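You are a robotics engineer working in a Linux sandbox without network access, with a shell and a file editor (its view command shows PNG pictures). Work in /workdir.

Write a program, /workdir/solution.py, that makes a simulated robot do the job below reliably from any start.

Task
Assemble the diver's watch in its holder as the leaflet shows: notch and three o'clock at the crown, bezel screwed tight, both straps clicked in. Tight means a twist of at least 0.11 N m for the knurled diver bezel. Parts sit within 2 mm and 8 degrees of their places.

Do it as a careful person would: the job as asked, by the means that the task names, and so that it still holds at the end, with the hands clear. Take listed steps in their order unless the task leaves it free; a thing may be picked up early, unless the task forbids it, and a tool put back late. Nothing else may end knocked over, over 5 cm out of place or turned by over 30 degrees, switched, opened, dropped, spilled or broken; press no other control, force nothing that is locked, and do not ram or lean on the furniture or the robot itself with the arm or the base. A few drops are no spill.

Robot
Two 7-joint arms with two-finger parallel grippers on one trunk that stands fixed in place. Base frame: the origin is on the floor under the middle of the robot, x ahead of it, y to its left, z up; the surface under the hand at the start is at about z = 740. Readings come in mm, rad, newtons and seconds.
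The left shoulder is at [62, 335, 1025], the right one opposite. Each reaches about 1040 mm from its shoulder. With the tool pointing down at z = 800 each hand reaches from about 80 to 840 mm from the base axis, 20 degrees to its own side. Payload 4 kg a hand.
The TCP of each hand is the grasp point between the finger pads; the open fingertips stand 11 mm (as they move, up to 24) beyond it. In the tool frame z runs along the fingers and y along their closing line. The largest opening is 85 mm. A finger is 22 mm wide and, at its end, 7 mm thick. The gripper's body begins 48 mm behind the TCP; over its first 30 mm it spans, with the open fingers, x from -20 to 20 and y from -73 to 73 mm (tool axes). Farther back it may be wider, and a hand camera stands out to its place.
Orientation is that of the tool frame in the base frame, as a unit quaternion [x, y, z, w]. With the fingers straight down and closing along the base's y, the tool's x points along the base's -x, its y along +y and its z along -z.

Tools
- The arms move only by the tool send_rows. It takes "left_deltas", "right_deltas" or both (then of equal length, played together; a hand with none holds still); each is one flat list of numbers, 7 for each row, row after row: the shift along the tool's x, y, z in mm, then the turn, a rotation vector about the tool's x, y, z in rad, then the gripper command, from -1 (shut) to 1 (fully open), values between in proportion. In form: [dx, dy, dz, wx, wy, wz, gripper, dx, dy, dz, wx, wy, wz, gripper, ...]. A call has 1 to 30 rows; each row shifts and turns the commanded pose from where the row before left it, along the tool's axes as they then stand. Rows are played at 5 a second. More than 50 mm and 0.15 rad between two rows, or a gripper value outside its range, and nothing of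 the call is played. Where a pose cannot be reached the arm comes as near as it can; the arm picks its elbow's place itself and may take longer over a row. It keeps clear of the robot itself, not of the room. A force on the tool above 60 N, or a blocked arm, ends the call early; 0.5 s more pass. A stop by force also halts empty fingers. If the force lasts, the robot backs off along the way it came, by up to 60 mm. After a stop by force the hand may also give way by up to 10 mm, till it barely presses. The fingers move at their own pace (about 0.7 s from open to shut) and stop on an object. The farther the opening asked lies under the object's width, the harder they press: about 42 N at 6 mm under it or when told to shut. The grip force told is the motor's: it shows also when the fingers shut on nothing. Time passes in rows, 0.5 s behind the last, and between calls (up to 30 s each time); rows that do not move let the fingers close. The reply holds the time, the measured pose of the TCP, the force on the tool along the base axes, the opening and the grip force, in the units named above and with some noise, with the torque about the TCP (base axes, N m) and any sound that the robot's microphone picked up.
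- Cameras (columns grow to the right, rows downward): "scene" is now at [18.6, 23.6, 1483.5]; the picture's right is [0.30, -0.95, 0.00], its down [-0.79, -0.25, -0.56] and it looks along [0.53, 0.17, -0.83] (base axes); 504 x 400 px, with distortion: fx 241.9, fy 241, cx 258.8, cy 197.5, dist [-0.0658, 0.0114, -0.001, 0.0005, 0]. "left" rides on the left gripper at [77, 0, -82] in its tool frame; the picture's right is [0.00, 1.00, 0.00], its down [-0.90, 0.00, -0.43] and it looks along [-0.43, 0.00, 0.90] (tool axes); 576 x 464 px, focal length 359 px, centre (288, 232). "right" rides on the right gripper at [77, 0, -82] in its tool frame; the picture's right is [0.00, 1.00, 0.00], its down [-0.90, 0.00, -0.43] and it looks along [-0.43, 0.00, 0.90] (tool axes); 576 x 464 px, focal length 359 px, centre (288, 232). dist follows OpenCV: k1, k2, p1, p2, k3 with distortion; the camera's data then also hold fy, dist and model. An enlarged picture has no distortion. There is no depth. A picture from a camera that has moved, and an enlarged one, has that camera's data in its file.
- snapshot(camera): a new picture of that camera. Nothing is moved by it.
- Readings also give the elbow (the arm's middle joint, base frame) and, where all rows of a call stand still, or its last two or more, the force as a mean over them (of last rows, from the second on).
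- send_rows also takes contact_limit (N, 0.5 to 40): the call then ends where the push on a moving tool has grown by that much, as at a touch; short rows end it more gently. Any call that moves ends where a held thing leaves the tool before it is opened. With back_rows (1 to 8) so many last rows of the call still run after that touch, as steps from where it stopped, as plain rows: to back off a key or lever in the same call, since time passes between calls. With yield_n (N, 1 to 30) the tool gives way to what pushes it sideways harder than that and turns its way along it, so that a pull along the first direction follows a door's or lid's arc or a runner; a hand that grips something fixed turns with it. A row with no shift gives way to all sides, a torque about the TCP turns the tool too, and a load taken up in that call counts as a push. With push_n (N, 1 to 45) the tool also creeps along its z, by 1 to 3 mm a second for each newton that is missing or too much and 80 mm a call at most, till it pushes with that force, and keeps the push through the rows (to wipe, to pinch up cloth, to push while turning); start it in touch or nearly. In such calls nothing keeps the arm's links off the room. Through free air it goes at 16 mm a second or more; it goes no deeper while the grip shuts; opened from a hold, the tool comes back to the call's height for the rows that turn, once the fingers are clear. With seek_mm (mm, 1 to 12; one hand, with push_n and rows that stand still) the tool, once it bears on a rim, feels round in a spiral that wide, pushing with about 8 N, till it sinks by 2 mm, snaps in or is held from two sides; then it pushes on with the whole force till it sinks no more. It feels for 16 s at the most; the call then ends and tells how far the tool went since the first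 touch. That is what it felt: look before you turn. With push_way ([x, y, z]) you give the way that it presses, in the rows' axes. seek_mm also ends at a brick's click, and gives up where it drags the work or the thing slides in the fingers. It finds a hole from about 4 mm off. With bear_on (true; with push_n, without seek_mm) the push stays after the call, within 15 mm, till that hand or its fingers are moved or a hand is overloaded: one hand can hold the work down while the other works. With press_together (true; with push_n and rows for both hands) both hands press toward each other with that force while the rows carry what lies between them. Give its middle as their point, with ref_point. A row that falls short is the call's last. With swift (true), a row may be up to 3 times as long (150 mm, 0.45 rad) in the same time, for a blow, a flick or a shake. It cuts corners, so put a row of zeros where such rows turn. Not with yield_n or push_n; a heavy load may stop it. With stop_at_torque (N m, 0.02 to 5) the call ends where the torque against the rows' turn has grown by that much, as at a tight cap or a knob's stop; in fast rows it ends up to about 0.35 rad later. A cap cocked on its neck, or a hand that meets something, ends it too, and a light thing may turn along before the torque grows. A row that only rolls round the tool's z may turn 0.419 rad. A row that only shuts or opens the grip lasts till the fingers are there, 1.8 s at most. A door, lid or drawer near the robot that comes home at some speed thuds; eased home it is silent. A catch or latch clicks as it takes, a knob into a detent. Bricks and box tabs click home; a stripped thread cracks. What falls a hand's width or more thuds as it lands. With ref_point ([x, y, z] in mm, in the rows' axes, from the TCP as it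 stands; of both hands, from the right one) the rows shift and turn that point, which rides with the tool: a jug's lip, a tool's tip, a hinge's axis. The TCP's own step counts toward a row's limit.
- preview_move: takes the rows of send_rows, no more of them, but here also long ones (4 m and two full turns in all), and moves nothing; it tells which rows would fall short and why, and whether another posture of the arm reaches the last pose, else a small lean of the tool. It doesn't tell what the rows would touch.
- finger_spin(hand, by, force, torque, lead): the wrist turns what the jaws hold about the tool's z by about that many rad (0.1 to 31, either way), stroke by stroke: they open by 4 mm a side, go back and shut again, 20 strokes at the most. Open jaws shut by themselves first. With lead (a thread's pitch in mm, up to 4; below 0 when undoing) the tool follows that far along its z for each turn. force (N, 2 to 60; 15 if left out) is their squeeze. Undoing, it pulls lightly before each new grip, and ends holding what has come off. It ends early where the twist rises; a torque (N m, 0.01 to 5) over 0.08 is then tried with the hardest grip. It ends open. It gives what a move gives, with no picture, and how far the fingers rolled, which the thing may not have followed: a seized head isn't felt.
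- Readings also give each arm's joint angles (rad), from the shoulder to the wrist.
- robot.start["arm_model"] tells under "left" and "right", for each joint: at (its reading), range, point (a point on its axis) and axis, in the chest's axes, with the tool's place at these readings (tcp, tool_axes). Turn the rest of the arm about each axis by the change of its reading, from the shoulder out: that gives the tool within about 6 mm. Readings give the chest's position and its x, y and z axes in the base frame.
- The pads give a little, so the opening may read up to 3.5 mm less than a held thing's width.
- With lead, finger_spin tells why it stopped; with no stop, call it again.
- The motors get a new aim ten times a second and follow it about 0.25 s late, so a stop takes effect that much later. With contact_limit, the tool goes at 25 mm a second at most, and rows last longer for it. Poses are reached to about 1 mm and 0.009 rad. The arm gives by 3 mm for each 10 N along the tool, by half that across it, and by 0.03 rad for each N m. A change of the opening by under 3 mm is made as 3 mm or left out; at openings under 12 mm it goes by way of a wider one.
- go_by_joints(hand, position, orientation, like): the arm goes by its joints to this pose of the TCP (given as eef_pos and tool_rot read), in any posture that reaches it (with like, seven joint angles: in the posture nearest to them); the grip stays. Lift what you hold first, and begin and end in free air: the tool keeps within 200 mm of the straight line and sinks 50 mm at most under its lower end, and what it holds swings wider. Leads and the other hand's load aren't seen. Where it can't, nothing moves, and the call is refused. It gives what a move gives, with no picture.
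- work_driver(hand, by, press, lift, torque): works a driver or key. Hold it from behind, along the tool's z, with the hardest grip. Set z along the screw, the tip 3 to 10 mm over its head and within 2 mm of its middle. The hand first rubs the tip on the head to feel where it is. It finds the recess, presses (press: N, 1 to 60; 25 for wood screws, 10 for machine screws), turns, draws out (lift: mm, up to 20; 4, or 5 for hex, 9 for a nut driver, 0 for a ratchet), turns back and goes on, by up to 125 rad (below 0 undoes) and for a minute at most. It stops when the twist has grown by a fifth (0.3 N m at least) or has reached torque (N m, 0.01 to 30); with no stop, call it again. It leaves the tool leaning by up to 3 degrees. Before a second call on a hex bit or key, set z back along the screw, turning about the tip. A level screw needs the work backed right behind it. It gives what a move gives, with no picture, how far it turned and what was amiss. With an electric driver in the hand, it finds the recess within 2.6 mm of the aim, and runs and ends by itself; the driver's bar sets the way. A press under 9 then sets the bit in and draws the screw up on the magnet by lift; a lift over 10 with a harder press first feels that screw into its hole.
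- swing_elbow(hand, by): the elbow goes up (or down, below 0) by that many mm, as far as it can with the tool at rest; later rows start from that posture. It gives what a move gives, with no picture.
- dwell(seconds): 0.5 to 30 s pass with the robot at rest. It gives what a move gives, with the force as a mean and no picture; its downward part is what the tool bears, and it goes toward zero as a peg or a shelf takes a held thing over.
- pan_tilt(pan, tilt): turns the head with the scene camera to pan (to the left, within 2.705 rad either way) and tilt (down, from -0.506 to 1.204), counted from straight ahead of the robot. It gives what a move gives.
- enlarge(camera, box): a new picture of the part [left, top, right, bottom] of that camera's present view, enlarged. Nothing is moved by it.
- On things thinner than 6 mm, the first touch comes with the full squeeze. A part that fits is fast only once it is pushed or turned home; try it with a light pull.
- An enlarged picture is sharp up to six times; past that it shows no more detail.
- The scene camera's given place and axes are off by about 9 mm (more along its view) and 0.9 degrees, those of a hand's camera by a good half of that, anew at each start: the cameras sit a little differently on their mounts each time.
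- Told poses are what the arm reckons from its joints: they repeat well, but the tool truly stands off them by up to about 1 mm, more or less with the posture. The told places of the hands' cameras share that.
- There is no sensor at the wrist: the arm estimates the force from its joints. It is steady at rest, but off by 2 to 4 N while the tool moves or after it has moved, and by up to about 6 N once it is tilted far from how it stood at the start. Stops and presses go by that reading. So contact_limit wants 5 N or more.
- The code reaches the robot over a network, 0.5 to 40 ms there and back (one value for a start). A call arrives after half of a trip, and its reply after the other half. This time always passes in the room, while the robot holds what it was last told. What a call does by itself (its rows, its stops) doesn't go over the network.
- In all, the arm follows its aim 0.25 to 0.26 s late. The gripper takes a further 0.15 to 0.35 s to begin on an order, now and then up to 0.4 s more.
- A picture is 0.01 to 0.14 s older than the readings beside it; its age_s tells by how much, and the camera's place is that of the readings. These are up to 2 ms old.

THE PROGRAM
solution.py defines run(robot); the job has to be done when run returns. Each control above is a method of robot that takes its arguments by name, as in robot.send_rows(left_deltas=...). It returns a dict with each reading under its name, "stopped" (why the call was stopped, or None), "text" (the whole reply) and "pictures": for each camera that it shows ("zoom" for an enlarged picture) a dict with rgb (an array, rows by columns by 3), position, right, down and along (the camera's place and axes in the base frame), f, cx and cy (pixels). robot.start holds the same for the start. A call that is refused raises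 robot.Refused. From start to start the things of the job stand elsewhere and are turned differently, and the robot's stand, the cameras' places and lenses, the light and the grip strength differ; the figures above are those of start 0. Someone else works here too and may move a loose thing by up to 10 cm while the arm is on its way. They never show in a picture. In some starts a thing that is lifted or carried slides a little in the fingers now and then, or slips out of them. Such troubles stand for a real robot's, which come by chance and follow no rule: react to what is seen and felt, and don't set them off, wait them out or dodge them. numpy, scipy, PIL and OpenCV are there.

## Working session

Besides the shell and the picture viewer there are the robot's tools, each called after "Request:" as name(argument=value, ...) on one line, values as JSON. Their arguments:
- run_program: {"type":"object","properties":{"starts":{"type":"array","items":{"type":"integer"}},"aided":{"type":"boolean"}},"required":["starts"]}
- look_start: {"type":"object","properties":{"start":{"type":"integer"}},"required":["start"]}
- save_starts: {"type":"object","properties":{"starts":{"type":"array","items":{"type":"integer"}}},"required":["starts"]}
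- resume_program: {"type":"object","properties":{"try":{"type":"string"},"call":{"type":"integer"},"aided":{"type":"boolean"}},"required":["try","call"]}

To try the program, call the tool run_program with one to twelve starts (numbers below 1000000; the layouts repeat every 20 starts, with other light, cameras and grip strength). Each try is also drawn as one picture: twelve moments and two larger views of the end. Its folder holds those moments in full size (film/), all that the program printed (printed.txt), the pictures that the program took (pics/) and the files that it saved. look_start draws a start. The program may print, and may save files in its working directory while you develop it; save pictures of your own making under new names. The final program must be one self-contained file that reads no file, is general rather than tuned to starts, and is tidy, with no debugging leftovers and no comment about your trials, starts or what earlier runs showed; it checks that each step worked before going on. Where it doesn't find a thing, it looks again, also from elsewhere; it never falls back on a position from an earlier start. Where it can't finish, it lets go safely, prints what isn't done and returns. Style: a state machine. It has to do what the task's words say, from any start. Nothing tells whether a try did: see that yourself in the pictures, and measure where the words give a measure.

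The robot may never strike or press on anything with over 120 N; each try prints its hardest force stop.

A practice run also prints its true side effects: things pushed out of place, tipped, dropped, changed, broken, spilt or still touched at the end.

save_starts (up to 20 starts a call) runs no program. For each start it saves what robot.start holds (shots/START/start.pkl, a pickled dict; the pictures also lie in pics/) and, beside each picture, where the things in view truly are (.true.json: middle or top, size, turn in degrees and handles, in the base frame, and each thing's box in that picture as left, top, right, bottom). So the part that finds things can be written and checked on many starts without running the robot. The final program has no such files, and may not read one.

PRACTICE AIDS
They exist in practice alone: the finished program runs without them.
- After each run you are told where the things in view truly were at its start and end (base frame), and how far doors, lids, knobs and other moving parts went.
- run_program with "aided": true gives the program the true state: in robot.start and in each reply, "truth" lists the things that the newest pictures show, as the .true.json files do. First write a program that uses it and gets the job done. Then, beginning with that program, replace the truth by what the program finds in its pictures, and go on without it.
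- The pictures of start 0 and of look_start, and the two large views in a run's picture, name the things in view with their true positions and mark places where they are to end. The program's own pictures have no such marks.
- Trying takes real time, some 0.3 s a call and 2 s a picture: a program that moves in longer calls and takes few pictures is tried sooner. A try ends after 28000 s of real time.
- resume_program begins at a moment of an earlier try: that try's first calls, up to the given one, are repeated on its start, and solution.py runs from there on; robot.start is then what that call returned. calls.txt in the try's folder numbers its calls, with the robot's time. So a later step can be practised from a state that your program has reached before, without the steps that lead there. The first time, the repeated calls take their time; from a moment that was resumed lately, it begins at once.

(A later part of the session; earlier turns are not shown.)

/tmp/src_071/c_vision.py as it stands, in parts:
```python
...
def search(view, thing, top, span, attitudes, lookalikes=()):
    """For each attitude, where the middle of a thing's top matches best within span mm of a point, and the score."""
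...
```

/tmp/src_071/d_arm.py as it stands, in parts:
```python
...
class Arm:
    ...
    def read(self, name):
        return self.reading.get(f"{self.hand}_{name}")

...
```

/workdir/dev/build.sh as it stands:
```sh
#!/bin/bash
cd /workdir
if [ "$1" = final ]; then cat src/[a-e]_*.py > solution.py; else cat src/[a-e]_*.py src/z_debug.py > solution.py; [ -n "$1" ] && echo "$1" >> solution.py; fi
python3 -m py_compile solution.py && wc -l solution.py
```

Request:
run_program(starts=[220,221,222,223,224,225,226,227,228,229])

```text
start 220: the program ran to its end; ended at 781 s after 610 calls; force stops 0; side effects: none; picture: runs/071_start220/film.png
truly, at the start (base frame, mm): steel diver case middle [609.0, 238.0, 765.0], turned -101.0 degrees; notched casing ring middle [586.0, 318.0, 761.0], turned -101.0 degrees; blue dial movement middle [518.0, 255.0, 763.0], turned -101.0 degrees; stemmed diver crown middle [607.0, 64.0, 763.0], turned -99.0 degrees; orange dial ring middle [478.0, 338.0, 760.0], turned -101.0 degrees; thick diver crystal middle [430.0, 272.0, 761.0], turned -101.0 degrees; knurled diver bezel middle [595.0, -12.0, 763.0], turned -99.0 degrees; short diver strap middle [470.0, 81.0, 762.0], turned -99.0 degrees; long diver strap middle [456.0, 10.0, 761.0], turned -99.0 degrees; case parts board middle [530.0, 290.0, 750.0], turned -101.0 degrees; strap parts board middle [507.0, 38.0, 752.0], turned -99.0 degrees; clock battery middle [407.0, -227.0, 761.0], turned -90.0 degrees; rubber shaft washer middle [407.0, -305.0, 760.0], turned -90.0 degrees; washer board middle [407.0, -315.0, 750.0], turned -90.0 degrees
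truly, at the end (base frame, mm): steel diver case middle [520.0, 156.0, 770.0], turned -90.0 degrees; notched casing ring middle [520.0, 156.0, 768.0], turned -90.0 degrees; blue dial movement middle [520.0, 156.0, 769.0], turned -92.0 degrees; stemmed diver crown middle [520.0, 136.0, 768.0], turned -90.0 degrees; orange dial ring middle [520.0, 156.0, 773.0], turned -92.0 degrees; thick diver crystal middle [520.0, 156.0, 775.0], turned -92.0 degrees; knurled diver bezel middle [520.0, 156.0, 775.0], turned -125.0 degrees; short diver strap middle [589.0, 157.0, 769.0], turned -89.0 degrees; long diver strap middle [439.0, 155.0, 768.0], turned -89.0 degrees; strap parts board middle [507.0, 38.0, 752.0], turned -99.0 degrees; case parts board middle [530.0, 290.0, 750.0], turned -101.0 degrees; knurled shaft nut middle [407.0, -415.0, 762.0], turned -90.0 degrees; brass shaft washer middle [407.0, -360.0, 760.0], turned -90.0 degrees; rubber shaft washer middle [407.0, -305.0, 760.0], turned -90.0 degrees; washer board middle [407.0, -315.0, 750.0], turned -90.0 degrees; clock battery middle [407.0, -227.0, 761.0], turned -90.0 degrees
The watch is assembled.

start 221: the program ran to its end; ended at 777 s after 580 calls; force stops 0; side effects: none; picture: runs/071_start221/film.png
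truly, at the start (base frame, mm): steel diver case middle [662.0, 267.0, 765.0], turned -86.0 degrees; notched casing ring middle [619.0, 338.0, 761.0], turned -86.0 degrees; blue dial movement middle [569.0, 261.0, 763.0], turned -86.0 degrees; stemmed diver crown middle [619.0, 17.0, 763.0], turned -86.0 degrees; orange dial ring middle [509.0, 331.0, 760.0], turned -86.0 degrees; thick diver crystal middle [480.0, 254.0, 761.0], turned -86.0 degrees; knurled diver bezel middle [624.0, -61.0, 763.0], turned -86.0 degrees; short diver strap middle [482.0, 2.0, 762.0], turned -86.0 degrees; long diver strap middle [484.0, -70.0, 761.0], turned -86.0 degrees; case parts board middle [572.0, 297.0, 750.0], turned -86.0 degrees; clock battery middle [457.0, -227.0, 761.0], turned -90.0 degrees; strap parts board middle [527.0, -31.0, 752.0], turned -86.0 degrees; rubber shaft washer middle [457.0, -305.0, 760.0], turned -90.0 degrees; washer board middle [457.0, -315.0, 750.0], turned -90.0 degrees; brass shaft washer middle [457.0, -360.0, 760.0], turned -90.0 degrees; blue dial pan middle [620.0, -330.0, 760.0], turned -90.0 degrees
truly, at the end (base frame, mm): steel diver case middle [570.0, 156.0, 770.0], turned -90.0 degrees; notched casing ring middle [570.0, 156.0, 768.0], turned -91.0 degrees; blue dial movement middle [570.0, 156.0, 769.0], turned -90.0 degrees; stemmed diver crown middle [570.0, 136.0, 768.0], turned -90.0 degrees; orange dial ring middle [570.0, 156.0, 773.0], turned -91.0 degrees; thick diver crystal middle [570.0, 156.0, 775.0], turned -91.0 degrees; knurled diver bezel middle [570.0, 156.0, 775.0], turned -122.0 degrees; short diver strap middle [639.0, 156.0, 769.0], turned -90.0 degrees; long diver strap middle [489.0, 156.0, 768.0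], turned -90.0 degrees; case parts board middle [572.0, 297.0, 750.0], turned -86.0 degrees; strap parts board middle [527.0, -31.0, 752.0], turned -86.0 degrees; knurled shaft nut middle [457.0, -415.0, 762.0], turned -90.0 degrees; brass shaft washer middle [457.0, -360.0, 760.0], turned -90.0 degrees; rubber shaft washer middle [457.0, -305.0, 760.0], turned -90.0 degrees; washer board middle [457.0, -315.0, 750.0], turned -90.0 degrees; leaflet middle [846.0, 187.0, 873.0], turned -93.0 degrees
The watch is assembled.

start 222: the program ran to its end; ended at 983 s after 694 calls; force stops 0; side effects: none; picture: runs/071_start222/film.png
truly, at the start (base frame, mm): steel diver case middle [537.0, 247.0, 765.0], turned -93.0 degrees; notched casing ring middle [503.0, 322.0, 761.0], turned -93.0 degrees; blue dial movement middle [444.0, 251.0, 763.0], turned -93.0 degrees; stemmed diver crown middle [571.0, 78.0, 763.0], turned -74.0 degrees; orange dial ring middle [393.0, 327.0, 760.0], turned -93.0 degrees; thick diver crystal middle [354.0, 255.0, 761.0], turned -93.0 degrees; knurled diver bezel middle [592.0, 4.0, 763.0], turned -74.0 degrees; short diver strap middle [440.0, 35.0, 762.0], turned -74.0 degrees; long diver strap middle [457.0, -35.0, 761.0], turned -74.0 degrees; case parts board middle [451.0, 287.0, 750.0], turned -93.0 degrees; strap parts board middle [491.0, 12.0, 752.0], turned -74.0 degrees; clock battery middle [407.0, -227.0, 761.0], turned -90.0 degrees; rubber shaft washer middle [407.0, -305.0, 760.0], turned -90.0 degrees; washer board middle [407.0, -315.0, 750.0], turned -90.0 degrees
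truly, at the end (base frame, mm): steel diver case middle [520.0, 156.0, 770.0], turned -90.0 degrees; notched casing ring middle [520.0, 156.0, 768.0], turned -92.0 degrees; blue dial movement middle [520.0, 156.0, 769.0], turned -92.0 degrees; stemmed diver crown middle [520.0, 136.0, 768.0], turned -90.0 degrees; orange dial ring middle [520.0, 156.0, 773.0], turned -91.0 degrees; thick diver crystal middle [520.0, 156.0, 775.0], turned -91.0 degrees; knurled diver bezel middle [520.0, 156.0, 775.0], turned -126.0 degrees; short diver strap middle [589.0, 156.0, 769.0], turned -90.0 degrees; long diver strap middle [438.0, 156.0, 768.0], turned -90.0 degrees; case parts board middle [451.0, 287.0, 750.0], turned -93.0 degrees; strap parts board middle [491.0, 12.0, 752.0], turned -74.0 degrees; knurled shaft nut middle [407.0, -415.0, 762.0], turned -90.0 degrees; brass shaft washer middle [407.0, -360.0, 760.0], turned -90.0 degrees; rubber shaft washer middle [407.0, -305.0, 760.0], turned -90.0 degrees; washer board middle [407.0, -315.0, 750.0], turned -90.0 degrees; clock battery middle [407.0, -227.0, 761.0], turned -90.0 degrees
LAY_ON, bezel: stopped in row 5 (left hand): the held thing left the tool; the commanded pose is now the measured one
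CHECK, bezel: it is not at its seat
The watch is assembled.

start 223: the program ran to its end; ended at 896 s after 714 calls; force stops 0; side effects: none; picture: runs/071_start223/film.png
truly, at the start (base frame, mm): steel diver case middle [619.0, 285.0, 765.0], turned -96.0 degrees; notched casing ring middle [588.0, 362.0, 761.0], turned -96.0 degrees; blue dial movement middle [526.0, 294.0, 763.0], turned -96.0 degrees; stemmed diver crown middle [608.0, 32.0, 763.0], turned -101.0 degrees; orange dial ring middle [479.0, 373.0, 760.0], turned -96.0 degrees; thick diver crystal middle [437.0, 303.0, 761.0], turned -96.0 degrees; knurled diver bezel middle [592.0, -44.0, 763.0], turned -101.0 degrees; short diver strap middle [472.0, 54.0, 762.0], turned -101.0 degrees; long diver strap middle [455.0, -16.0, 761.0], turned -101.0 degrees; case parts board middle [535.0, 330.0, 750.0], turned -96.0 degrees; strap parts board middle [506.0, 10.0, 752.0], turned -101.0 degrees; clock battery middle [407.0, -227.0, 761.0], turned -90.0 degrees; leaflet middle [819.0, 226.0, 873.0], turned -84.0 degrees; rubber shaft washer middle [407.0, -305.0, 760.0], turned -90.0 degrees
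truly, at the end (base frame, mm): steel diver case middle [520.0, 156.0, 770.0], turned -90.0 degrees; notched casing ring middle [520.0, 156.0, 768.0], turned -90.0 degrees; blue dial movement middle [520.0, 156.0, 769.0], turned -91.0 degrees; stemmed diver crown middle [520.0, 136.0, 768.0], turned -90.0 degrees; orange dial ring middle [520.0, 156.0, 773.0], turned -91.0 degrees; thick diver crystal middle [520.0, 156.0, 775.0], turned -92.0 degrees; knurled diver bezel middle [520.0, 156.0, 775.0], turned -128.0 degrees; short diver strap middle [589.0, 157.0, 769.0], turned -89.0 degrees; long diver strap middle [438.0, 156.0, 768.0], turned -90.0 degrees; strap parts board middle [506.0, 10.0, 752.0], turned -101.0 degrees; case parts board middle [535.0, 330.0, 750.0], turned -96.0 degrees; knurled shaft nut middle [407.0, -415.0, 762.0], turned -90.0 degrees; brass shaft washer middle [407.0, -360.0, 760.0], turned -90.0 degrees; rubber shaft washer middle [407.0, -305.0, 760.0], turned -90.0 degrees; leaflet middle [819.0, 226.0, 873.0], turned -84.0 degrees; washer board middle [407.0, -315.0, 750.0], turned -90.0 degrees
The watch is assembled.

start 224: the program ran to its end; ended at 876 s after 596 calls; force stops 0; side effects: none; picture: runs/071_start224/film.png
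truly, at the start (base frame, mm): steel diver case middle [665.0, 353.0, 765.0], turned -78.0 degrees; notched casing ring middle [612.0, 417.0, 761.0], turned -78.0 degrees; blue dial movement middle [574.0, 333.0, 763.0], turned -78.0 degrees; stemmed diver crown middle [627.0, 78.0, 763.0], turned -71.0 degrees; orange dial ring middle [504.0, 393.0, 760.0], turned -78.0 degrees; thick diver crystal middle [486.0, 314.0, 761.0], turned -78.0 degrees; knurled diver bezel middle [652.0, 5.0, 763.0], turned -71.0 degrees; short diver strap middle [498.0, 27.0, 762.0], turned -71.0 degrees; long diver strap middle [520.0, -41.0, 761.0], turned -71.0 degrees; case parts board middle [571.0, 369.0, 750.0], turned -78.0 degrees; clock battery middle [457.0, -177.0, 761.0], turned -90.0 degrees; strap parts board middle [550.0, 7.0, 752.0], turned -71.0 degrees; rubber shaft washer middle [457.0, -255.0, 760.0], turned -90.0 degrees; washer board middle [457.0, -265.0, 750.0], turned -90.0 degrees; brass shaft washer middle [457.0, -310.0, 760.0], turned -90.0 degrees
truly, at the end (base frame, mm): steel diver case middle [570.0, 206.0, 770.0], turned -90.0 degrees; notched casing ring middle [570.0, 206.0, 768.0], turned -91.0 degrees; blue dial movement middle [570.0, 206.0, 769.0], turned -91.0 degrees; stemmed diver crown middle [570.0, 186.0, 768.0], turned -90.0 degrees; orange dial ring middle [570.0, 206.0, 773.0], turned -91.0 degrees; thick diver crystal middle [570.0, 206.0, 775.0], turned -89.0 degrees; knurled diver bezel middle [570.0, 206.0, 775.0], turned -119.0 degrees; short diver strap middle [639.0, 207.0, 769.0], turned -89.0 degrees; long diver strap middle [489.0, 207.0, 768.0], turned -91.0 degrees; case parts board middle [571.0, 369.0, 750.0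], turned -78.0 degrees; strap parts board middle [550.0, 7.0, 752.0], turned -71.0 degrees; knurled shaft nut middle [457.0, -365.0, 762.0], turned -90.0 degrees; brass shaft washer middle [457.0, -310.0, 760.0], turned -90.0 degrees; rubber shaft washer middle [457.0, -255.0, 760.0], turned -90.0 degrees; leaflet middle [890.0, 162.0, 873.0], turned -100.0 degrees; washer board middle [457.0, -265.0, 750.0], turned -90.0 degrees
LAY_ON, long strap: stopped in row 5 (left hand): the held thing left the tool; the commanded pose is now the measured one
CHECK, long strap: it is not at its seat
The watch is assembled.

start 225: the program ran to its end; ended at 741 s after 545 calls; force stops 0; side effects: none; picture: runs/071_start225/film.png
truly, at the start (base frame, mm): steel diver case middle [626.0, 299.0, 765.0], turned -85.0 degrees; notched casing ring middle [582.0, 370.0, 761.0], turned -85.0 degrees; blue dial movement middle [534.0, 291.0, 763.0], turned -85.0 degrees; stemmed diver crown middle [594.0, 49.0, 763.0], turned -90.0 degrees; orange dial ring middle [472.0, 360.0, 760.0], turned -85.0 degrees; thick diver crystal middle [444.0, 283.0, 761.0], turned -85.0 degrees; knurled diver bezel middle [595.0, -28.0, 763.0], turned -90.0 degrees; short diver strap middle [457.0, 43.0, 762.0], turned -90.0 degrees; long diver strap middle [455.0, -29.0, 761.0], turned -90.0 degrees; strap parts board middle [499.0, 8.0, 752.0], turned -90.0 degrees; clock battery middle [407.0, -177.0, 761.0], turned -90.0 degrees; rubber shaft washer middle [407.0, -255.0, 760.0], turned -90.0 degrees; washer board middle [407.0, -265.0, 750.0], turned -90.0 degrees; blue dial pan middle [570.0, -280.0, 760.0], turned -90.0 degrees; brass shaft washer middle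 [407.0, -310.0, 760.0], turned -90.0 degrees; dial rest middle [570.0, -280.0, 746.0], turned -90.0 degrees
truly, at the end (base frame, mm): steel diver case middle [520.0, 206.0, 770.0], turned -90.0 degrees; notched casing ring middle [520.0, 206.0, 768.0], turned -90.0 degrees; blue dial movement middle [520.0, 206.0, 769.0], turned -91.0 degrees; stemmed diver crown middle [520.0, 186.0, 768.0], turned -90.0 degrees; orange dial ring middle [520.0, 206.0, 773.0], turned -91.0 degrees; thick diver crystal middle [520.0, 206.0, 775.0], turned -91.0 degrees; knurled diver bezel middle [520.0, 206.0, 775.0], turned -125.0 degrees; short diver strap middle [589.0, 207.0, 769.0], turned -89.0 degrees; long diver strap middle [439.0, 205.0, 768.0], turned -89.0 degrees; case parts board middle [535.0, 327.0, 750.0], turned -85.0 degrees; knurled shaft nut middle [407.0, -365.0, 762.0], turned -90.0 degrees; strap parts board middle [499.0, 8.0, 752.0], turned -90.0 degrees; brass shaft washer middle [407.0, -310.0, 760.0], turned -90.0 degrees; rubber shaft washer middle [407.0, -255.0, 760.0], turned -90.0 degrees; washer board middle [407.0, -265.0, 750.0], turned -90.0 degrees; wooden clock case middle [579.0, -465.0, 751.0], turned -90.0 degrees
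The watch is assembled.

start 226: the program ran to its end; ended at 1104 s after 755 calls; force stops 0; side effects: none; picture: runs/071_start226/film.png
truly, at the start (base frame, mm): steel diver case middle [552.0, 254.0, 765.0], turned -87.0 degrees; notched casing ring middle [510.0, 326.0, 761.0], turned -87.0 degrees; blue dial movement middle [459.0, 249.0, 763.0], turned -87.0 degrees; stemmed diver crown middle [563.0, 69.0, 763.0], turned -72.0 degrees; orange dial ring middle [400.0, 320.0, 760.0], turned -87.0 degrees; thick diver crystal middle [369.0, 244.0, 761.0], turned -87.0 degrees; knurled diver bezel middle [587.0, -5.0, 763.0], turned -72.0 degrees; short diver strap middle [434.0, 21.0, 762.0], turned -72.0 degrees; long diver strap middle [454.0, -48.0, 761.0], turned -72.0 degrees; case parts board middle [462.0, 285.0, 750.0], turned -87.0 degrees; strap parts board middle [486.0, 0.0, 752.0], turned -72.0 degrees; clock battery middle [407.0, -227.0, 761.0], turned -90.0 degrees; rubber shaft washer middle [407.0, -305.0, 760.0], turned -90.0 degrees; washer board middle [407.0, -315.0, 750.0], turned -90.0 degrees
truly, at the end (base frame, mm): steel diver case middle [520.0, 156.0, 770.0], turned -90.0 degrees; notched casing ring middle [519.0, 156.0, 768.0], turned -92.0 degrees; blue dial movement middle [520.0, 156.0, 769.0], turned -90.0 degrees; stemmed diver crown middle [520.0, 136.0, 768.0], turned -90.0 degrees; orange dial ring middle [520.0, 155.0, 773.0], turned -91.0 degrees; thick diver crystal middle [520.0, 156.0, 775.0], turned -91.0 degrees; knurled diver bezel middle [520.0, 156.0, 775.0], turned -124.0 degrees; short diver strap middle [589.0, 156.0, 769.0], turned -90.0 degrees; long diver strap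 middle [438.0, 158.0, 768.0], turned -92.0 degrees; case parts board middle [462.0, 285.0, 750.0], turned -87.0 degrees; strap parts board middle [485.0, 5.0, 752.0], turned -70.0 degrees; blue dial pan middle [570.0, -330.0, 760.0], turned -90.0 degrees; leaflet middle [814.0, -515.0, 873.0], turned -90.0 degrees; dial rest middle [570.0, -330.0, 746.0], turned -90.0 degrees; wooden clock case middle [579.0, -515.0, 751.0], turned -90.0 degrees; knurled shaft nut middle [407.0, -415.0, 762.0], turned -90.0 degrees
SET_DOWN, case: stopped in row 1 (left hand): the held thing left the tool; the commanded pose is now the measured one
SET_DOWN, casing ring: stopped in row 8 (left hand): the held thing left the tool; the commanded pose is now the measured one
CHECK, casing ring: it is not at its seat
The watch is assembled.

start 227: the program ran to its end; ended at 766 s after 577 calls; force stops 0; side effects: none; picture: runs/071_start227/film.png
truly, at the start (base frame, mm): steel diver case middle [613.0, 391.0, 765.0], turned -81.0 degrees; notched casing ring middle [564.0, 458.0, 761.0], turned -81.0 degrees; blue dial movement middle [521.0, 376.0, 763.0], turned -81.0 degrees; stemmed diver crown middle [622.0, 190.0, 763.0], turned -72.0 degrees; orange dial ring middle [455.0, 441.0, 760.0], turned -81.0 degrees; thick diver crystal middle [432.0, 362.0, 761.0], turned -81.0 degrees; knurled diver bezel middle [646.0, 116.0, 763.0], turned -72.0 degrees; short diver strap middle [493.0, 141.0, 762.0], turned -72.0 degrees; long diver strap middle [513.0, 72.0, 761.0], turned -72.0 degrees; wooden clock case middle [579.0, -415.0, 751.0], turned -90.0 degrees; knurled shaft nut middle [407.0, -315.0, 762.0], turned -90.0 degrees; case parts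 board middle [520.0, 413.0, 750.0], turned -81.0 degrees; brass shaft washer middle [407.0, -260.0, 760.0], turned -90.0 degrees; leaflet middle [814.0, -415.0, 873.0], turned -90.0 degrees; blue dial pan middle [570.0, -230.0, 760.0], turned -90.0 degrees; dial rest middle [570.0, -230.0, 746.0], turned -90.0 degrees
truly, at the end (base frame, mm): steel diver case middle [520.0, 256.0, 770.0], turned -90.0 degrees; notched casing ring middle [520.0, 256.0, 768.0], turned -90.0 degrees; blue dial movement middle [520.0, 256.0, 769.0], turned -92.0 degrees; stemmed diver crown middle [520.0, 236.0, 768.0], turned -90.0 degrees; orange dial ring middle [520.0, 256.0, 773.0], turned -91.0 degrees; thick diver crystal middle [520.0, 256.0, 775.0], turned -100.0 degrees; knurled diver bezel middle [520.0, 256.0, 775.0], turned -125.0 degrees; short diver strap middle [589.0, 257.0, 769.0], turned -89.0 degrees; long diver strap middle [439.0, 257.0, 768.0], turned -90.0 degrees; strap parts board middle [544.0, 121.0, 752.0], turned -72.0 degrees; case parts board middle [520.0, 413.0, 750.0], turned -81.0 degrees; wooden clock case middle [579.0, -415.0, 751.0], turned -90.0 degrees; knurled shaft nut middle [407.0, -315.0, 762.0], turned -90.0 degrees; brass shaft washer middle [407.0, -260.0, 760.0], turned -90.0 degrees; blue dial pan middle [570.0, -230.0, 760.0], turned -90.0 degrees; dial rest middle [570.0, -230.0, 746.0], turned -90.0 degrees
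The watch is assembled.

start 228: the program ran to its end; ended at 839 s after 639 calls; force stops 0; side effects: none; picture: runs/071_start228/film.png
truly, at the start (base frame, mm): steel diver case middle [664.0, 270.0, 765.0], turned -90.0 degrees; notched casing ring middle [627.0, 344.0, 761.0], turned -90.0 degrees; blue dial movement middle [571.0, 270.0, 763.0], turned -90.0 degrees; stemmed diver crown middle [694.0, -19.0, 763.0], turned -113.0 degrees; orange dial ring middle [517.0, 344.0, 760.0], turned -90.0 degrees; thick diver crystal middle [481.0, 270.0, 761.0], turned -90.0 degrees; knurled diver bezel middle [663.0, -90.0, 763.0], turned -113.0 degrees; short diver strap middle [565.0, 31.0, 762.0], turned -113.0 degrees; long diver strap middle [534.0, -34.0, 761.0], turned -113.0 degrees; case parts board middle [576.0, 306.0, 750.0], turned -90.0 degrees; clock battery middle [507.0, -227.0, 761.0], turned -90.0 degrees; strap parts board middle [590.0, -19.0, 752.0], turned -113.0 degrees; rubber shaft washer middle [507.0, -305.0, 760.0], turned -90.0 degrees; washer board middle [507.0, -315.0, 750.0], turned -90.0 degrees; brass shaft washer middle [507.0, -360.0, 760.0], turned -90.0 degrees; blue dial pan middle [670.0, -330.0, 760.0], turned -90.0 degrees
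truly, at the end (base frame, mm): steel diver case middle [620.0, 156.0, 770.0], turned -90.0 degrees; notched casing ring middle [621.0, 156.0, 768.0], turned -91.0 degrees; blue dial movement middle [620.0, 156.0, 769.0], turned -92.0 degrees; stemmed diver crown middle [620.0, 136.0, 768.0], turned -90.0 degrees; orange dial ring middle [621.0, 156.0, 773.0], turned -90.0 degrees; thick diver crystal middle [620.0, 156.0, 775.0], turned -91.0 degrees; knurled diver bezel middle [620.0, 156.0, 775.0], turned 174.0 degrees; short diver strap middle [689.0, 157.0, 769.0], turned -89.0 degrees; long diver strap middle [539.0, 156.0, 768.0], turned -89.0 degrees; case parts board middle [577.0, 306.0, 750.0], turned -90.0 degrees; strap parts board middle [590.0, -19.0, 752.0], turned -113.0 degrees; knurled shaft nut middle [507.0, -415.0, 762.0], turned -90.0 degrees; brass shaft washer middle [507.0, -360.0, 760.0], turned -90.0 degrees; rubber shaft washer middle [507.0, -305.0, 760.0], turned -90.0 degrees; washer board middle [507.0, -315.0, 750.0], turned -90.0 degrees; clock battery middle [507.0, -227.0, 761.0], turned -90.0 degrees
The watch is assembled.

start 229: the program ran to its end; ended at 904 s after 636 calls; force stops 0; side effects: none; picture: runs/071_start229/film.png
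truly, at the start (base frame, mm): steel diver case middle [500.0, 236.0, 765.0], turned -120.0 degrees; notched casing ring middle [504.0, 319.0, 761.0], turned -120.0 degrees; blue dial movement middle [420.0, 283.0, 763.0], turned -120.0 degrees; stemmed diver crown middle [543.0, 83.0, 763.0], turned -81.0 degrees; orange dial ring middle [409.0, 374.0, 760.0], turned -120.0 degrees; thick diver crystal middle [342.0, 328.0, 761.0], turned -120.0 degrees; knurled diver bezel middle [555.0, 7.0, 763.0], turned -81.0 degrees; short diver strap middle [408.0, 56.0, 762.0], turned -81.0 degrees; long diver strap middle [416.0, -15.0, 761.0], turned -81.0 degrees; strap parts board middle [455.0, 27.0, 752.0], turned -81.0 degrees; case parts board middle [442.0, 312.0, 750.0], turned -120.0 degrees; clock battery middle [307.0, -227.0, 761.0], turned -90.0 degrees; leaflet middle [730.0, 239.0, 873.0], turned -85.0 degrees; rubber shaft washer middle [307.0, -305.0, 760.0], turned -90.0 degrees; washer board middle [307.0, -315.0, 750.0], turned -90.0 degrees; blue dial pan middle [470.0, -330.0, 760.0], turned -90.0 degrees
truly, at the end (base frame, mm): steel diver case middle [420.0, 156.0, 770.0], turned -90.0 degrees; notched casing ring middle [420.0, 156.0, 768.0], turned -91.0 degrees; blue dial movement middle [420.0, 156.0, 769.0], turned -91.0 degrees; stemmed diver crown middle [420.0, 136.0, 768.0], turned -90.0 degrees; orange dial ring middle [420.0, 156.0, 773.0], turned -109.0 degrees; thick diver crystal middle [420.0, 156.0, 775.0], turned -85.0 degrees; knurled diver bezel middle [420.0, 156.0, 775.0], turned -123.0 degrees; short diver strap middle [489.0, 157.0, 769.0], turned -89.0 degrees; long diver strap middle [338.0, 157.0, 768.0], turned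 -91.0 degrees; strap parts board middle [455.0, 27.0, 752.0], turned -81.0 degrees; case parts board middle [442.0, 312.0, 750.0], turned -120.0 degrees; knurled shaft nut middle [307.0, -415.0, 762.0], turned -90.0 degrees; brass shaft washer middle [307.0, -360.0, 760.0], turned -90.0 degrees; rubber shaft washer middle [307.0, -305.0, 760.0], turned -90.0 degrees; blue dial pan middle [470.0, -330.0, 760.0], turned -90.0 degrees; washer board middle [307.0, -315.0, 750.0], turned -90.0 degrees
LAY_ON, short strap: stopped in row 4 (left hand): the held thing left the tool; the commanded pose is now the measured one
CHECK, short strap: it is not at its seat
The watch is assembled.
```

```bash
cd /workdir; ls runs/071_start228 | head -20 | tr '\n' ' '; grep -n "grip of" runs/071_start229/log.txt runs/071_start227/log.txt | cut -c1-170; awk '/^TIGHTEN/,/^NEXT/' runs/071_start228/log.txt | cut -c1-130 | awk '{print}' | grep -v "land" | sed -n 1,140p | awk '{print $2,$7,$8,$9,$10,$(NF-4),$(NF-3),$(NF-1)}' | tail -90
```

```text
calls.txt film film.png fits.pkl log.txt pics printed.txt snap.pkl solution.py v001.pkl v002.pkl v003.pkl v004.pkl v005.pkl v006.pkl v007.pkl v008.pkl v009.pkl v010.pkl v011.pkl runs/071_start229/log.txt:41:    grip of part [500.84 235.95 759.31] yaw -120.1 tilt 0.0 side -30 tips [0. 0. 3.] w 46.3 pitch 0  grounded False
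runs/071_start229/log.txt:58:    grip of part [504.88 318.96 759.31] yaw -120.2 tilt 0.0 side -120 tips [0.   0.   1.85] w 37.7 pitch 0  grounded False
runs/071_start229/log.txt:78:    grip of part [420.37 282.62 759.31] yaw -120.1 tilt 0.0 side -120 tips [0.  0.  2.1] w 38.0 pitch 0  grounded False
runs/071_start229/log.txt:96:    grip of part [543.71  82.63 759.31] yaw -81.3 tilt 0.0 side -81 tips [  2.43 -15.97   1.6 ] w 8.3 pitch 0  grounded False
runs/071_start229/log.txt:152:    grip of part [409.74 374.28 759.31] yaw -120.1 tilt 0.0 side -105 tips [ 0.   0.  -1.8] w 37.7 pitch 0  grounded False
runs/071_start229/log.txt:170:    grip of part [342.31 327.66 759.31] yaw -120.1 tilt 0.0 side -120 tips [ 0.    0.   -0.85] w 38.3 pitch 0  grounded False
runs/071_start229/log.txt:194:    grip of part [555.47   5.82 759.31] yaw -81.5 tilt 0.0 side -81 tips [0.  0.  1.5] w 46.5 pitch 0  grounded False
runs/071_start229/log.txt:321:    grip of part [408.87  56.1  759.31] yaw -81.3 tilt 0.0 side 9 tips [-25.21  -3.86  -2.  ] w 23.4 pitch 0  grounded False
runs/071_start229/log.txt:348:    grip of part [408.31  56.78 759.31] yaw -81.1 tilt 0.0 side 9 tips [-25.19  -3.94  -2.  ] w 23.4 pitch 0  grounded False
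runs/071_start229/log.txt:428:    grip of part [416.92 -15.68 759.31] yaw -81.2 tilt 0.0 side 9 tips [37.8   5.84 -2.  ] w 23.4 pitch 0  grounded False
runs/071_start227/log.txt:41:    grip of part [612.99 390.55 759.21] yaw -80.8 tilt 0.0 side 9 tips [0. 0. 3.] w 46.3 pitch 0  grounded False
runs/071_start227/log.txt:59:    grip of part [564.02 457.74 759.21] yaw -81.0 tilt 0.0 side -81 tips [0.   0.   1.85] w 37.7 pitch 0  grounded False
runs/071_start227/log.txt:79:    grip of part [521.33 376.02 759.21] yaw -80.9 tilt 0.0 side -81 tips [0.  0.  2.1] w 38.0 pitch 0  grounded False
runs/071_start227/log.txt:97:    grip of part [621.74 189.43 759.21] yaw -71.8 tilt 0.0 side -72 tips [  5.03 -15.35   1.6 ] w 8.3 pitch 0  grounded False
runs/071_start227/log.txt:152:    grip of part [455.25 440.5  759.21] yaw -80.8 tilt 0.0 side -81 tips [ 0.   0.  -1.8] w 37.7 pitch 0  grounded False
runs/071_start227/log.txt:170:    grip of part [432.41 361.9  759.21] yaw -80.8 tilt 0.0 side -81 tips [ 0.    0.   -0.85] w 38.3 pitch 0  grounded False
runs/071_start227/log.txt:195:    grip of part [645.93 115.47 759.21] yaw -72.1 tilt 0.0 side -72 tips [0.  0.  1.5] w 46.5 pitch 0  grounded False
runs/071_start227/log.txt:343:    grip of part [492.96 141.17 759.21] yaw -71.8 tilt 0.0 side 18 tips [-24.23  -7.95  -2.  ] w 23.4 pitch 0  grounded False
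runs/071_start227/log.txt:439:    grip of part [512.36  71.65 759.21] yaw -71.8 tilt 0.0 side 18 tips [36.34 11.93 -2.  ] w 23.4 pitch 0  grounded False
314 b 24.0 F [ Mz 0.34 46.8
315 b 21.1 F [ Mz 0.23 46.8
316 b 18.1 F [ Mz 0.23 46.8
317 8.62] b 15.2 F Mz 0.17 46.8
318 8.62] b 12.1 F Mz 0.16 46.8
319 8.62] b 9.0 F Mz 0.09 46.8
320 8.42] b 5.9 F Mz 0.19 46.8
321 8.42] b 2.7 F Mz 0.1 46.8
322 8.42] b 0.1 F Mz 0.03 46.8
323 b -3.1 F [ Mz 0.22 46.8
324 b -5.9 F [ Mz 0.18 46.8
325 b -8.8 F [ Mz 0.32 46.8
326 b -12.0 F [ Mz 0.17 46.8
327 b -15.1 F [ Mz 0.24 46.8
328 b -17.8 F [ Mz 0.05 46.8
329 b -21.1 F [ Mz 0.29 46.8
330 8.32] b -24.1 F Mz 0.02 46.8
331 8.32] b -26.8 F Mz 0.07 46.8
332 8.32] b -30.0 F Mz 0.08 46.8
333 b -33.1 F [ Mz 0.13 46.8
334 b -35.8 F [ Mz 0.16 46.8
335 b -38.9 F [-0.7 Mz 0.08 46.8
336 b -42.1 F [ Mz 0.13 46.8
337 b -44.8 F [ Mz 0.1 46.8
338 ] b -44.8 F Mz 0.09 54.8
339 9.5 ] b 47.8 Mz 0.14 54.8
340 10. ] b 48.1 Mz 0.17 54.8
341 ] b 48.1 F Mz 0.14 54.8
342 b 48.1 F [ Mz 0.1 46.8
343 b -47.9 F [ Mz 0.12 46.8
344 b -47.9 F [ Mz 0.12 55.2
345 b 47.9 F [ Mz 0.3 55.2
346 b 47.9 F [ Mz 0.3 46.8
347 b -48.3 F [ Mz 0.06 46.8
348 b -48.3 F [ Mz 0.02 54.0
349 b 47.9 F [ Mz 0.32 54.0
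350 b 47.8 F [ Mz 0.15 54.0
351 b 47.8 F [ Mz 0.13 46.8
352 b -48.2 F [ Mz 0.14 46.8
353 b -48.2 F [ Mz 0.12 55.2
354 b 47.9 F [ Mz 0.24 55.2
355 b 47.9 F [ Mz 0.28 55.2
356 b 47.9 F [ Mz 0.33 55.2
357 b 47.9 F [ Mz 0.16 55.2
358 10.39] b 47.9 F Mz 0.12 55.2
359 b 47.9 F [ Mz 0.17 55.2
360 b 47.9 F [ Mz 0.23 46.4
361 b -48.2 F [ Mz -0.03 46.4
362 ] b -48.1 F Mz -0.03 54.8
363 ] b 48.0 F Mz 0.17 54.8
364 b 48.0 F [ Mz 0.17 46.8
365 15 (left hand): the pose is the
365 b -25.5 F [ Mz 0.11 46.8
366 b -25.5 F [ Mz 0.14 54.4
367 b 47.9 F [ Mz 0.24 54.4
368 b 47.8 F [ Mz 0.41 54.4
369 b 48.3 F [ Mz 0.26 54.4
370 b 48.3 F [ Mz 0.27 46.8
371 b 45.2 F [ Mz 0.3 46.8
372 b 42.3 F [ Mz 0.19 46.8
373 b 39.3 F [ Mz 0.1 46.8
374 b 36.2 F [ Mz 0.13 46.8
375 b 33.4 F [ Mz 0.09 46.8
376 b 30.4 F [ Mz 0.06 46.8
377 b 27.3 F [ Mz 0.12 46.8
378 b 24.3 F [ Mz 0.27 46.8
379 b 21.3 F [ Mz 0.26 46.8
380 b 18.4 F [ Mz 0.16 46.8
381 b 15.3 F [ Mz 0.17 46.8
382 b 12.2 F [-0.08 Mz 0.07 46.8
383 b 9.0 F [ Mz 0.05 46.8
384 b 6.5 F [ Mz 0.14 46.8
385 b 3.1 F [ Mz 0.22 46.8
386 b 0.1 F [ Mz 0.24 46.8
387 b -2.5 F [ Mz 0.18 46.8
388 b -5.7 F [-0.48 Mz 0.23 46.8
389 b -8.8 F [ Mz 0.32 46.8
390 b -11.6 F [ Mz 0.35 46.8
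391 b -14.6 F [ Mz 0.25 46.8
392 b -17.7 F [ Mz 0.25 46.8
393 b -20.4 F [ Mz 0.29 46.8
394 b -23.5 F [ Mz 0.41 46.8
395 b -26.7 F [ Mz 0.38 46.8
396 b -29.6 F [ Mz 0.41 46.8
397 b -32.4 F [ Mz 0.38 46.8
398 b -35.1 F [ Mz 0.42 46.8
399 b -38.3 F [ Mz 0.48 46.8
400 b -34.3 F [ Mz -0.04 46.8
401 ] b -34.3 F Mz 0.06 54.8
bezel cpu 50 w 54.8/0.2 540 cpu w
```

```bash
cd /workdir; cat > /tmp/tt.py <<'E'
import re,sys
for r in sys.argv[1:]:
    L=open(r+'/log.txt').read().split('\n')
    i=[k for k,l in enumerate(L) if l.startswith('TIGHTEN')][0]; j=[k for k,l in enumerate(L) if l.startswith('NEXT') and k>i][0]
    out=[];cur=None
    for l in L[i:j]:
        m=re.search(r'\] b (-?[\d.]+) F .* Mz (-?[\d.e-]+) w ([\d.]+) ([\d.]+)',l)
        if m:
            b,mz,w,f=map(float,m.groups())
            if w<48:
                if cur is None: cur=[]; out.append(cur)
                cur.append((b,mz,f))
            else: cur=None
    print(r[-3:], 'total %.0f'%sum(c[0][0]-min(x[0] for x in c) for c in out))
    for c in out: print('   %.0f..%.0f F%.0f'%(c[0][0],min(x[0] for x in c),c[0][2]), ' '.join('%d'%round(100*x[1]) for x in c))
E
python3 /tmp/tt.py runs/071_start228 runs/071_start221 runs/071_start225; grep -h "knurled diver bezel middle" runs/0[5-7]*/printed.txt 2>/dev/null | head -1; ls runs/071_start228/film
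```

```text
228 total 742
   48..-48 F19 30 15
   48..39 F19 16 8
   48..-45 F30 13 14 16 15 17 14 23 30 34 23 23 17 16 9 19 10 3 22 18 32 17 24 5 29 2 7 8 13 16 8 13 10
   48..-48 F20 10 12
   48..-48 F19 30 6
   48..-48 F19 13 14
   48..-48 F20 23 -3
   48..-26 F20 17 11
   48..-38 F33 27 30 19 10 13 9 6 12 27 26 16 17 7 5 14 22 24 18 23 32 35 25 25 29 41 38 41 38 42 48 -4
221 total 759
   48..-48 F18 -2 -15
   48..-48 F18 0 0
   48..-48 F18 -8 -6
   48..-48 F18 10 -3
   48..-48 F19 -2 1
   48..-48 F18 -3 -4
   48..-48 F18 2 1
   48..-25 F18 2 -10
   48..33 F28 -3 17 14 30 23 30 -16
225 total 761
   48..-48 F17 3 5
   48..-48 F17 17 -5
   48..-48 F18 12 -3
   48..-48 F17 11 -8
   48..-48 F22 11 16
   48..-48 F17 -10 1
   48..-48 F17 18 8
   48..-23 F16 10 -1
   48..31 F31 4 18 30 26 35 35 41 7
00_0s.png
01_42s.png
02_79s.png
03_116s.png
04_161s.png
05_201s.png
06_280s.png
07_345s.png
08_476s.png
09_651s.png
10_722s.png
11_839s.png
```

View /workdir/runs/071_start228/film.png

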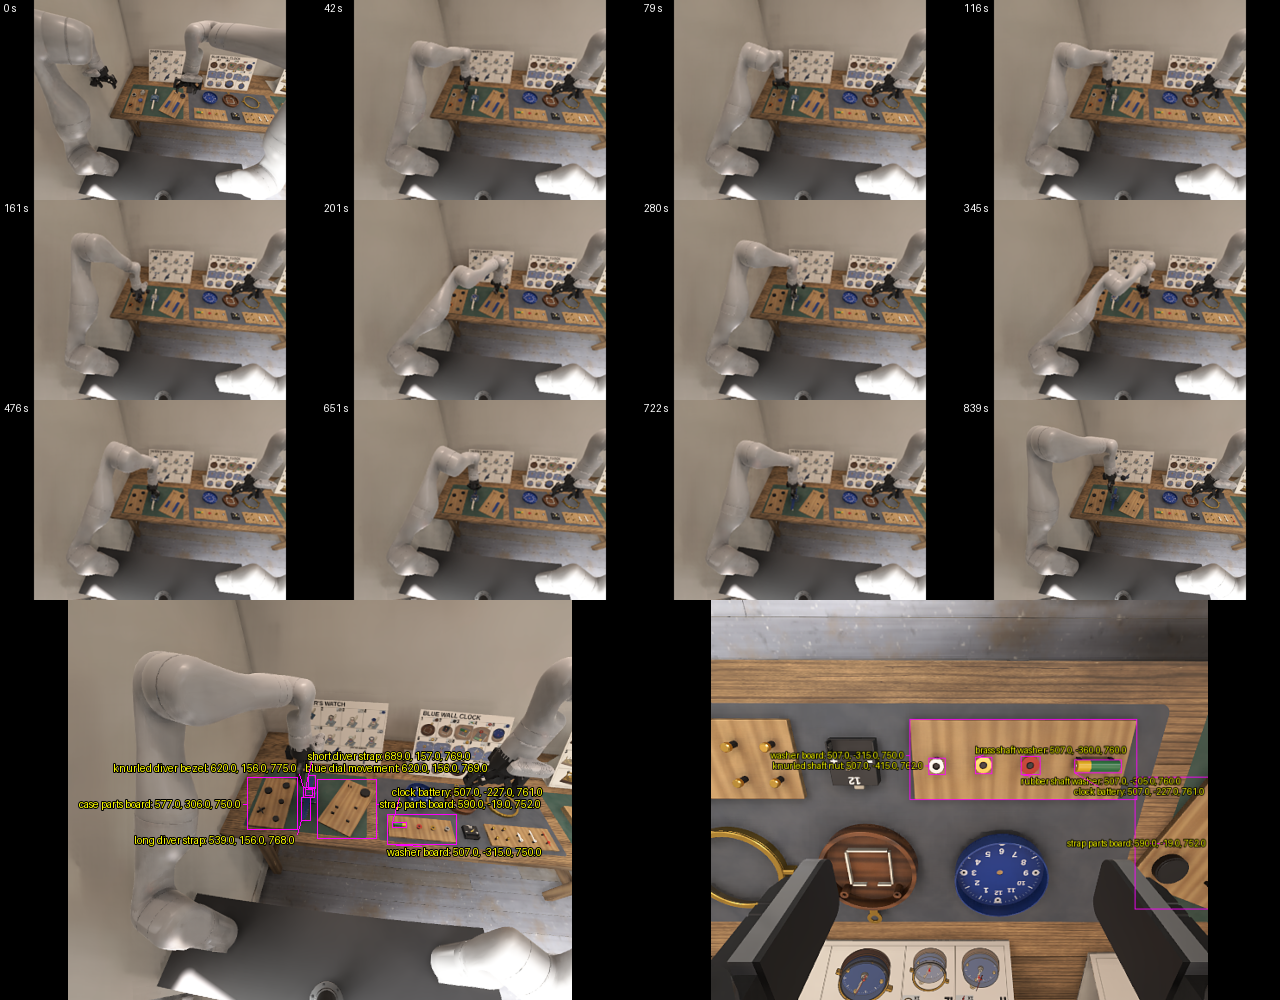

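```bash
cd /workdir; grep -n "grip of" runs/071_start228/log.txt | sed -n 7p | cut -c1-170; awk '/^LAY_ON bezel/,/^TIGHTEN/' runs/071_start228/log.txt | cut -c1-170 | tail -22; cat > /tmp/tt2.py <<'E'
import re,sys,glob
for r in sorted(glob.glob('runs/0[4-7]*')):
    try: L=open(r+'/log.txt').read().split('\n')
    except: continue
    try: i=[k for k,l in enumerate(L) if l.startswith('TIGHTEN')][0]; j=[k for k,l in enumerate(L) if l.startswith('NEXT') and k>i][0]
    except: continue
    out=[];cur=None
    for l in L[i:j]:
        m=re.search(r'\] b (-?[\d.]+) F .* Mz (-?[\d.e-]+) w ([\d.]+) ([\d.]+)',l)
        if m:
            b,mz,w,f=map(float,m.groups())
            if w<48:
                if cur is None: cur=[]; out.append(cur)
                cur.append((b,mz,f))
            else: cur=None
    print(r[5:8]+'/'+r.split('start')[1], '%.0f(%d)'%(sum(c[0][0]-min(x[0] for x in c) for c in out),len(out)), end='  ')
E
python3 /tmp/tt2.py
```

```text
190:    grip of part [664.13 -88.88 759.11] yaw -35.3 tilt 0.0 side -35 tips [0.  0.  1.5] w 46.5 pitch 0  grounded False
    fit bezel [49] [-1.   -1.14 22.41] yaw 0.6 tilt 0.6 met 0.57 moved [-0.12 -0.12 -0.02] [-0.13 -0.34 -0.15]
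    fit bezel [49] [-0.99 -1.14 22.45] yaw 2.0 tilt 0.7 met 0.57 moved [-0.11 -0.12 -0.07] [-0.15 -0.31 -1.53]
      . 274 tips [-0.61 -1.06 21.  ] b 0.5 F [ 1.7 -0.4 -1.4] Mz 0.15 w 46.8 19.6
      . 275 tips [-1.11 -1.36 16.4 ] b 0.5 F [ 2.1 -1.  -0.1] Mz 0.24 w 46.8 19.6
      . 276 tips [-0.88 -1.5  15.21] b -0.0 F [ 1.4 -0.6  0.1] Mz 0.35 w 46.8 19.9
      . 277 tips [-0.88 -1.1  15.61] b -0.0 F [ 0.1 -0.8 -0.4] Mz 0.25 w 46.8 19.1
    land 3 [-0.27 -0.12  0.31] yaw -0.24 F [-0.8 -0.1 -0.4]
      . 278 tips [-0.88 -1.1  15.51] b -0.0 F [ 0.32 -0.92 -0.33] Mz 0.25 w 46.8 18.9
      . 279 tips [-0.68 -0.7  13.21] b -0.0 F [ 0.07  0.12 -0.5 ] Mz 0.17 w 46.8 18.9
      . 280 tips [-0.58 -0.7  10.31] b -0.0 F [-0.47 -0.14 -1.99] Mz 0.2 w 46.8 19.4
      . 281 tips [-0.51 -0.37 10.1 ] b 0.1 F [-0.95 -0.76  2.15] Mz 0.2 w 46.8 19.8
      . 282 tips [-0.51 -0.17 10.2 ] b 0.1 F [-1.38 -1.83  5.6 ] Mz 0.2 w 46.8 19.4
      . 283 tips [-0.48 -0.1  10.21] b -0.0 F [-0.5  0.2 -0.2] Mz 0.19 w 46.8 19.3
      . 284 tips [-0.61 -0.   11.61] b -0.0 F [-0.64  0.31 -0.47] Mz 0.2 w 54.4 0.1
CHECK bezel  call 284 t 364 cpu 47 w 54.4/0.1 
    fit case [50, 51] [-0.61  0.34  0.  ] yaw 0.2 tilt 0.0 met 0.47 moved [0.38 1.05 0.  ] [ 0.    0.   -0.21]
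    fit case [50, 51] [-0.31  0.36  0.65] yaw 0.5 tilt 0.5 met 0.54 moved [0.3  0.02 0.65] [-0.36 -0.32  0.3 ]
    fit bezel [50, 51] [-0.37  0.22  8.42] yaw 0.2 tilt 0.2 met 0.61 moved [ 0.24 -0.12  0.02] [0.07 0.13 0.  ]
    fit bezel [50, 51] [-0.36  0.22  8.43] yaw 0.2 tilt 0.2 met 0.61 moved [ 0.24 -0.12 -0.97] [0.09 0.13 0.  ]
    fit bezel [50, 51] [-0.36  0.23  8.44] yaw 0.2 tilt 0.1 met 0.61 moved [ 0.25 -0.12 -4.96] [0.1  0.11 0.  ]
    fit bezel [50, 51] [-0.91 -0.81 12.93] yaw -0.6 tilt 13.9 met 0.31 moved [-0.31 -1.15 -4.47] [-11.91   7.25  -0.  ]
TIGHTEN bezel  call 290 t 369 cpu 50 w 85.2/0.0 
041/11 754(10)  041/14 798(11)  041/15 745(12)  041/16 759(11)  041/17 736(11)  041/18 764(9)  041/19 756(10)  041/7 760(10)  046/51 757(10)  046/59 758(9)  046/73 756(9)  046/76 760(11)  046/9 753(9)  055/100 757(11)  055/101 762(10)  055/102 758(9)  055/103 766(10)  055/104 750(10)  055/105 753(11)  055/106 760(10)  055/107 751(10)  055/108 762(10)  055/109 754(11)  060/110 776(10)  060/111 758(9)  060/112 758(9)  060/113 766(13)  060/114 757(9)  060/115 784(10)  060/116 760(9)  060/117 753(9)  060/118 767(10)  061/125 729(9)  062/130 762(9)  063/132 752(9)  063/133 756(9)  063/134 752(9)  063/135 760(10)  063/136 757(9)  063/137 763(10)  063/138 752(9)  063/141 765(11)  064/142 787(10)  064/143 771(10)  064/147 776(9)  065/142 752(10)  065/143 758(10)  065/147 776(10)  065/148 771(10)  065/149 754(10)  065/150 767(9)  066/200 760(11)  066/201 743(11)  066/202 758(11)  066/203 762(11)  066/204 756(11)  066/206 764(9)  066/207 763(10)  066/208 757(10)  066/209 764(9)  067/205 776(11)  067/210 761(9)  067/211 791(10)  067/212 768(13)  067/213 761(12)  067/214 771(10)  067/215 757(10)  067/216 744(12)  067/217 756(10)  067/218 764(9)  067/219 759(9)  068/143 765(11)  068/150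 765(11)  068/151 762(10)  068/152 757(9)  068/153 747(11)  071/220 776(10)  071/221 759(9)  071/222 769(10)  071/223 767(10)  071/224 760(9)  071/225 761(9)  071/226 760(9)  071/227 761(9)  071/228 742(9)  071/229 763(9)  
```

```bash
cd /workdir; dev/build.sh "_flip(only=(1,6,7,8))"
```

```text
2131 solution.py
```

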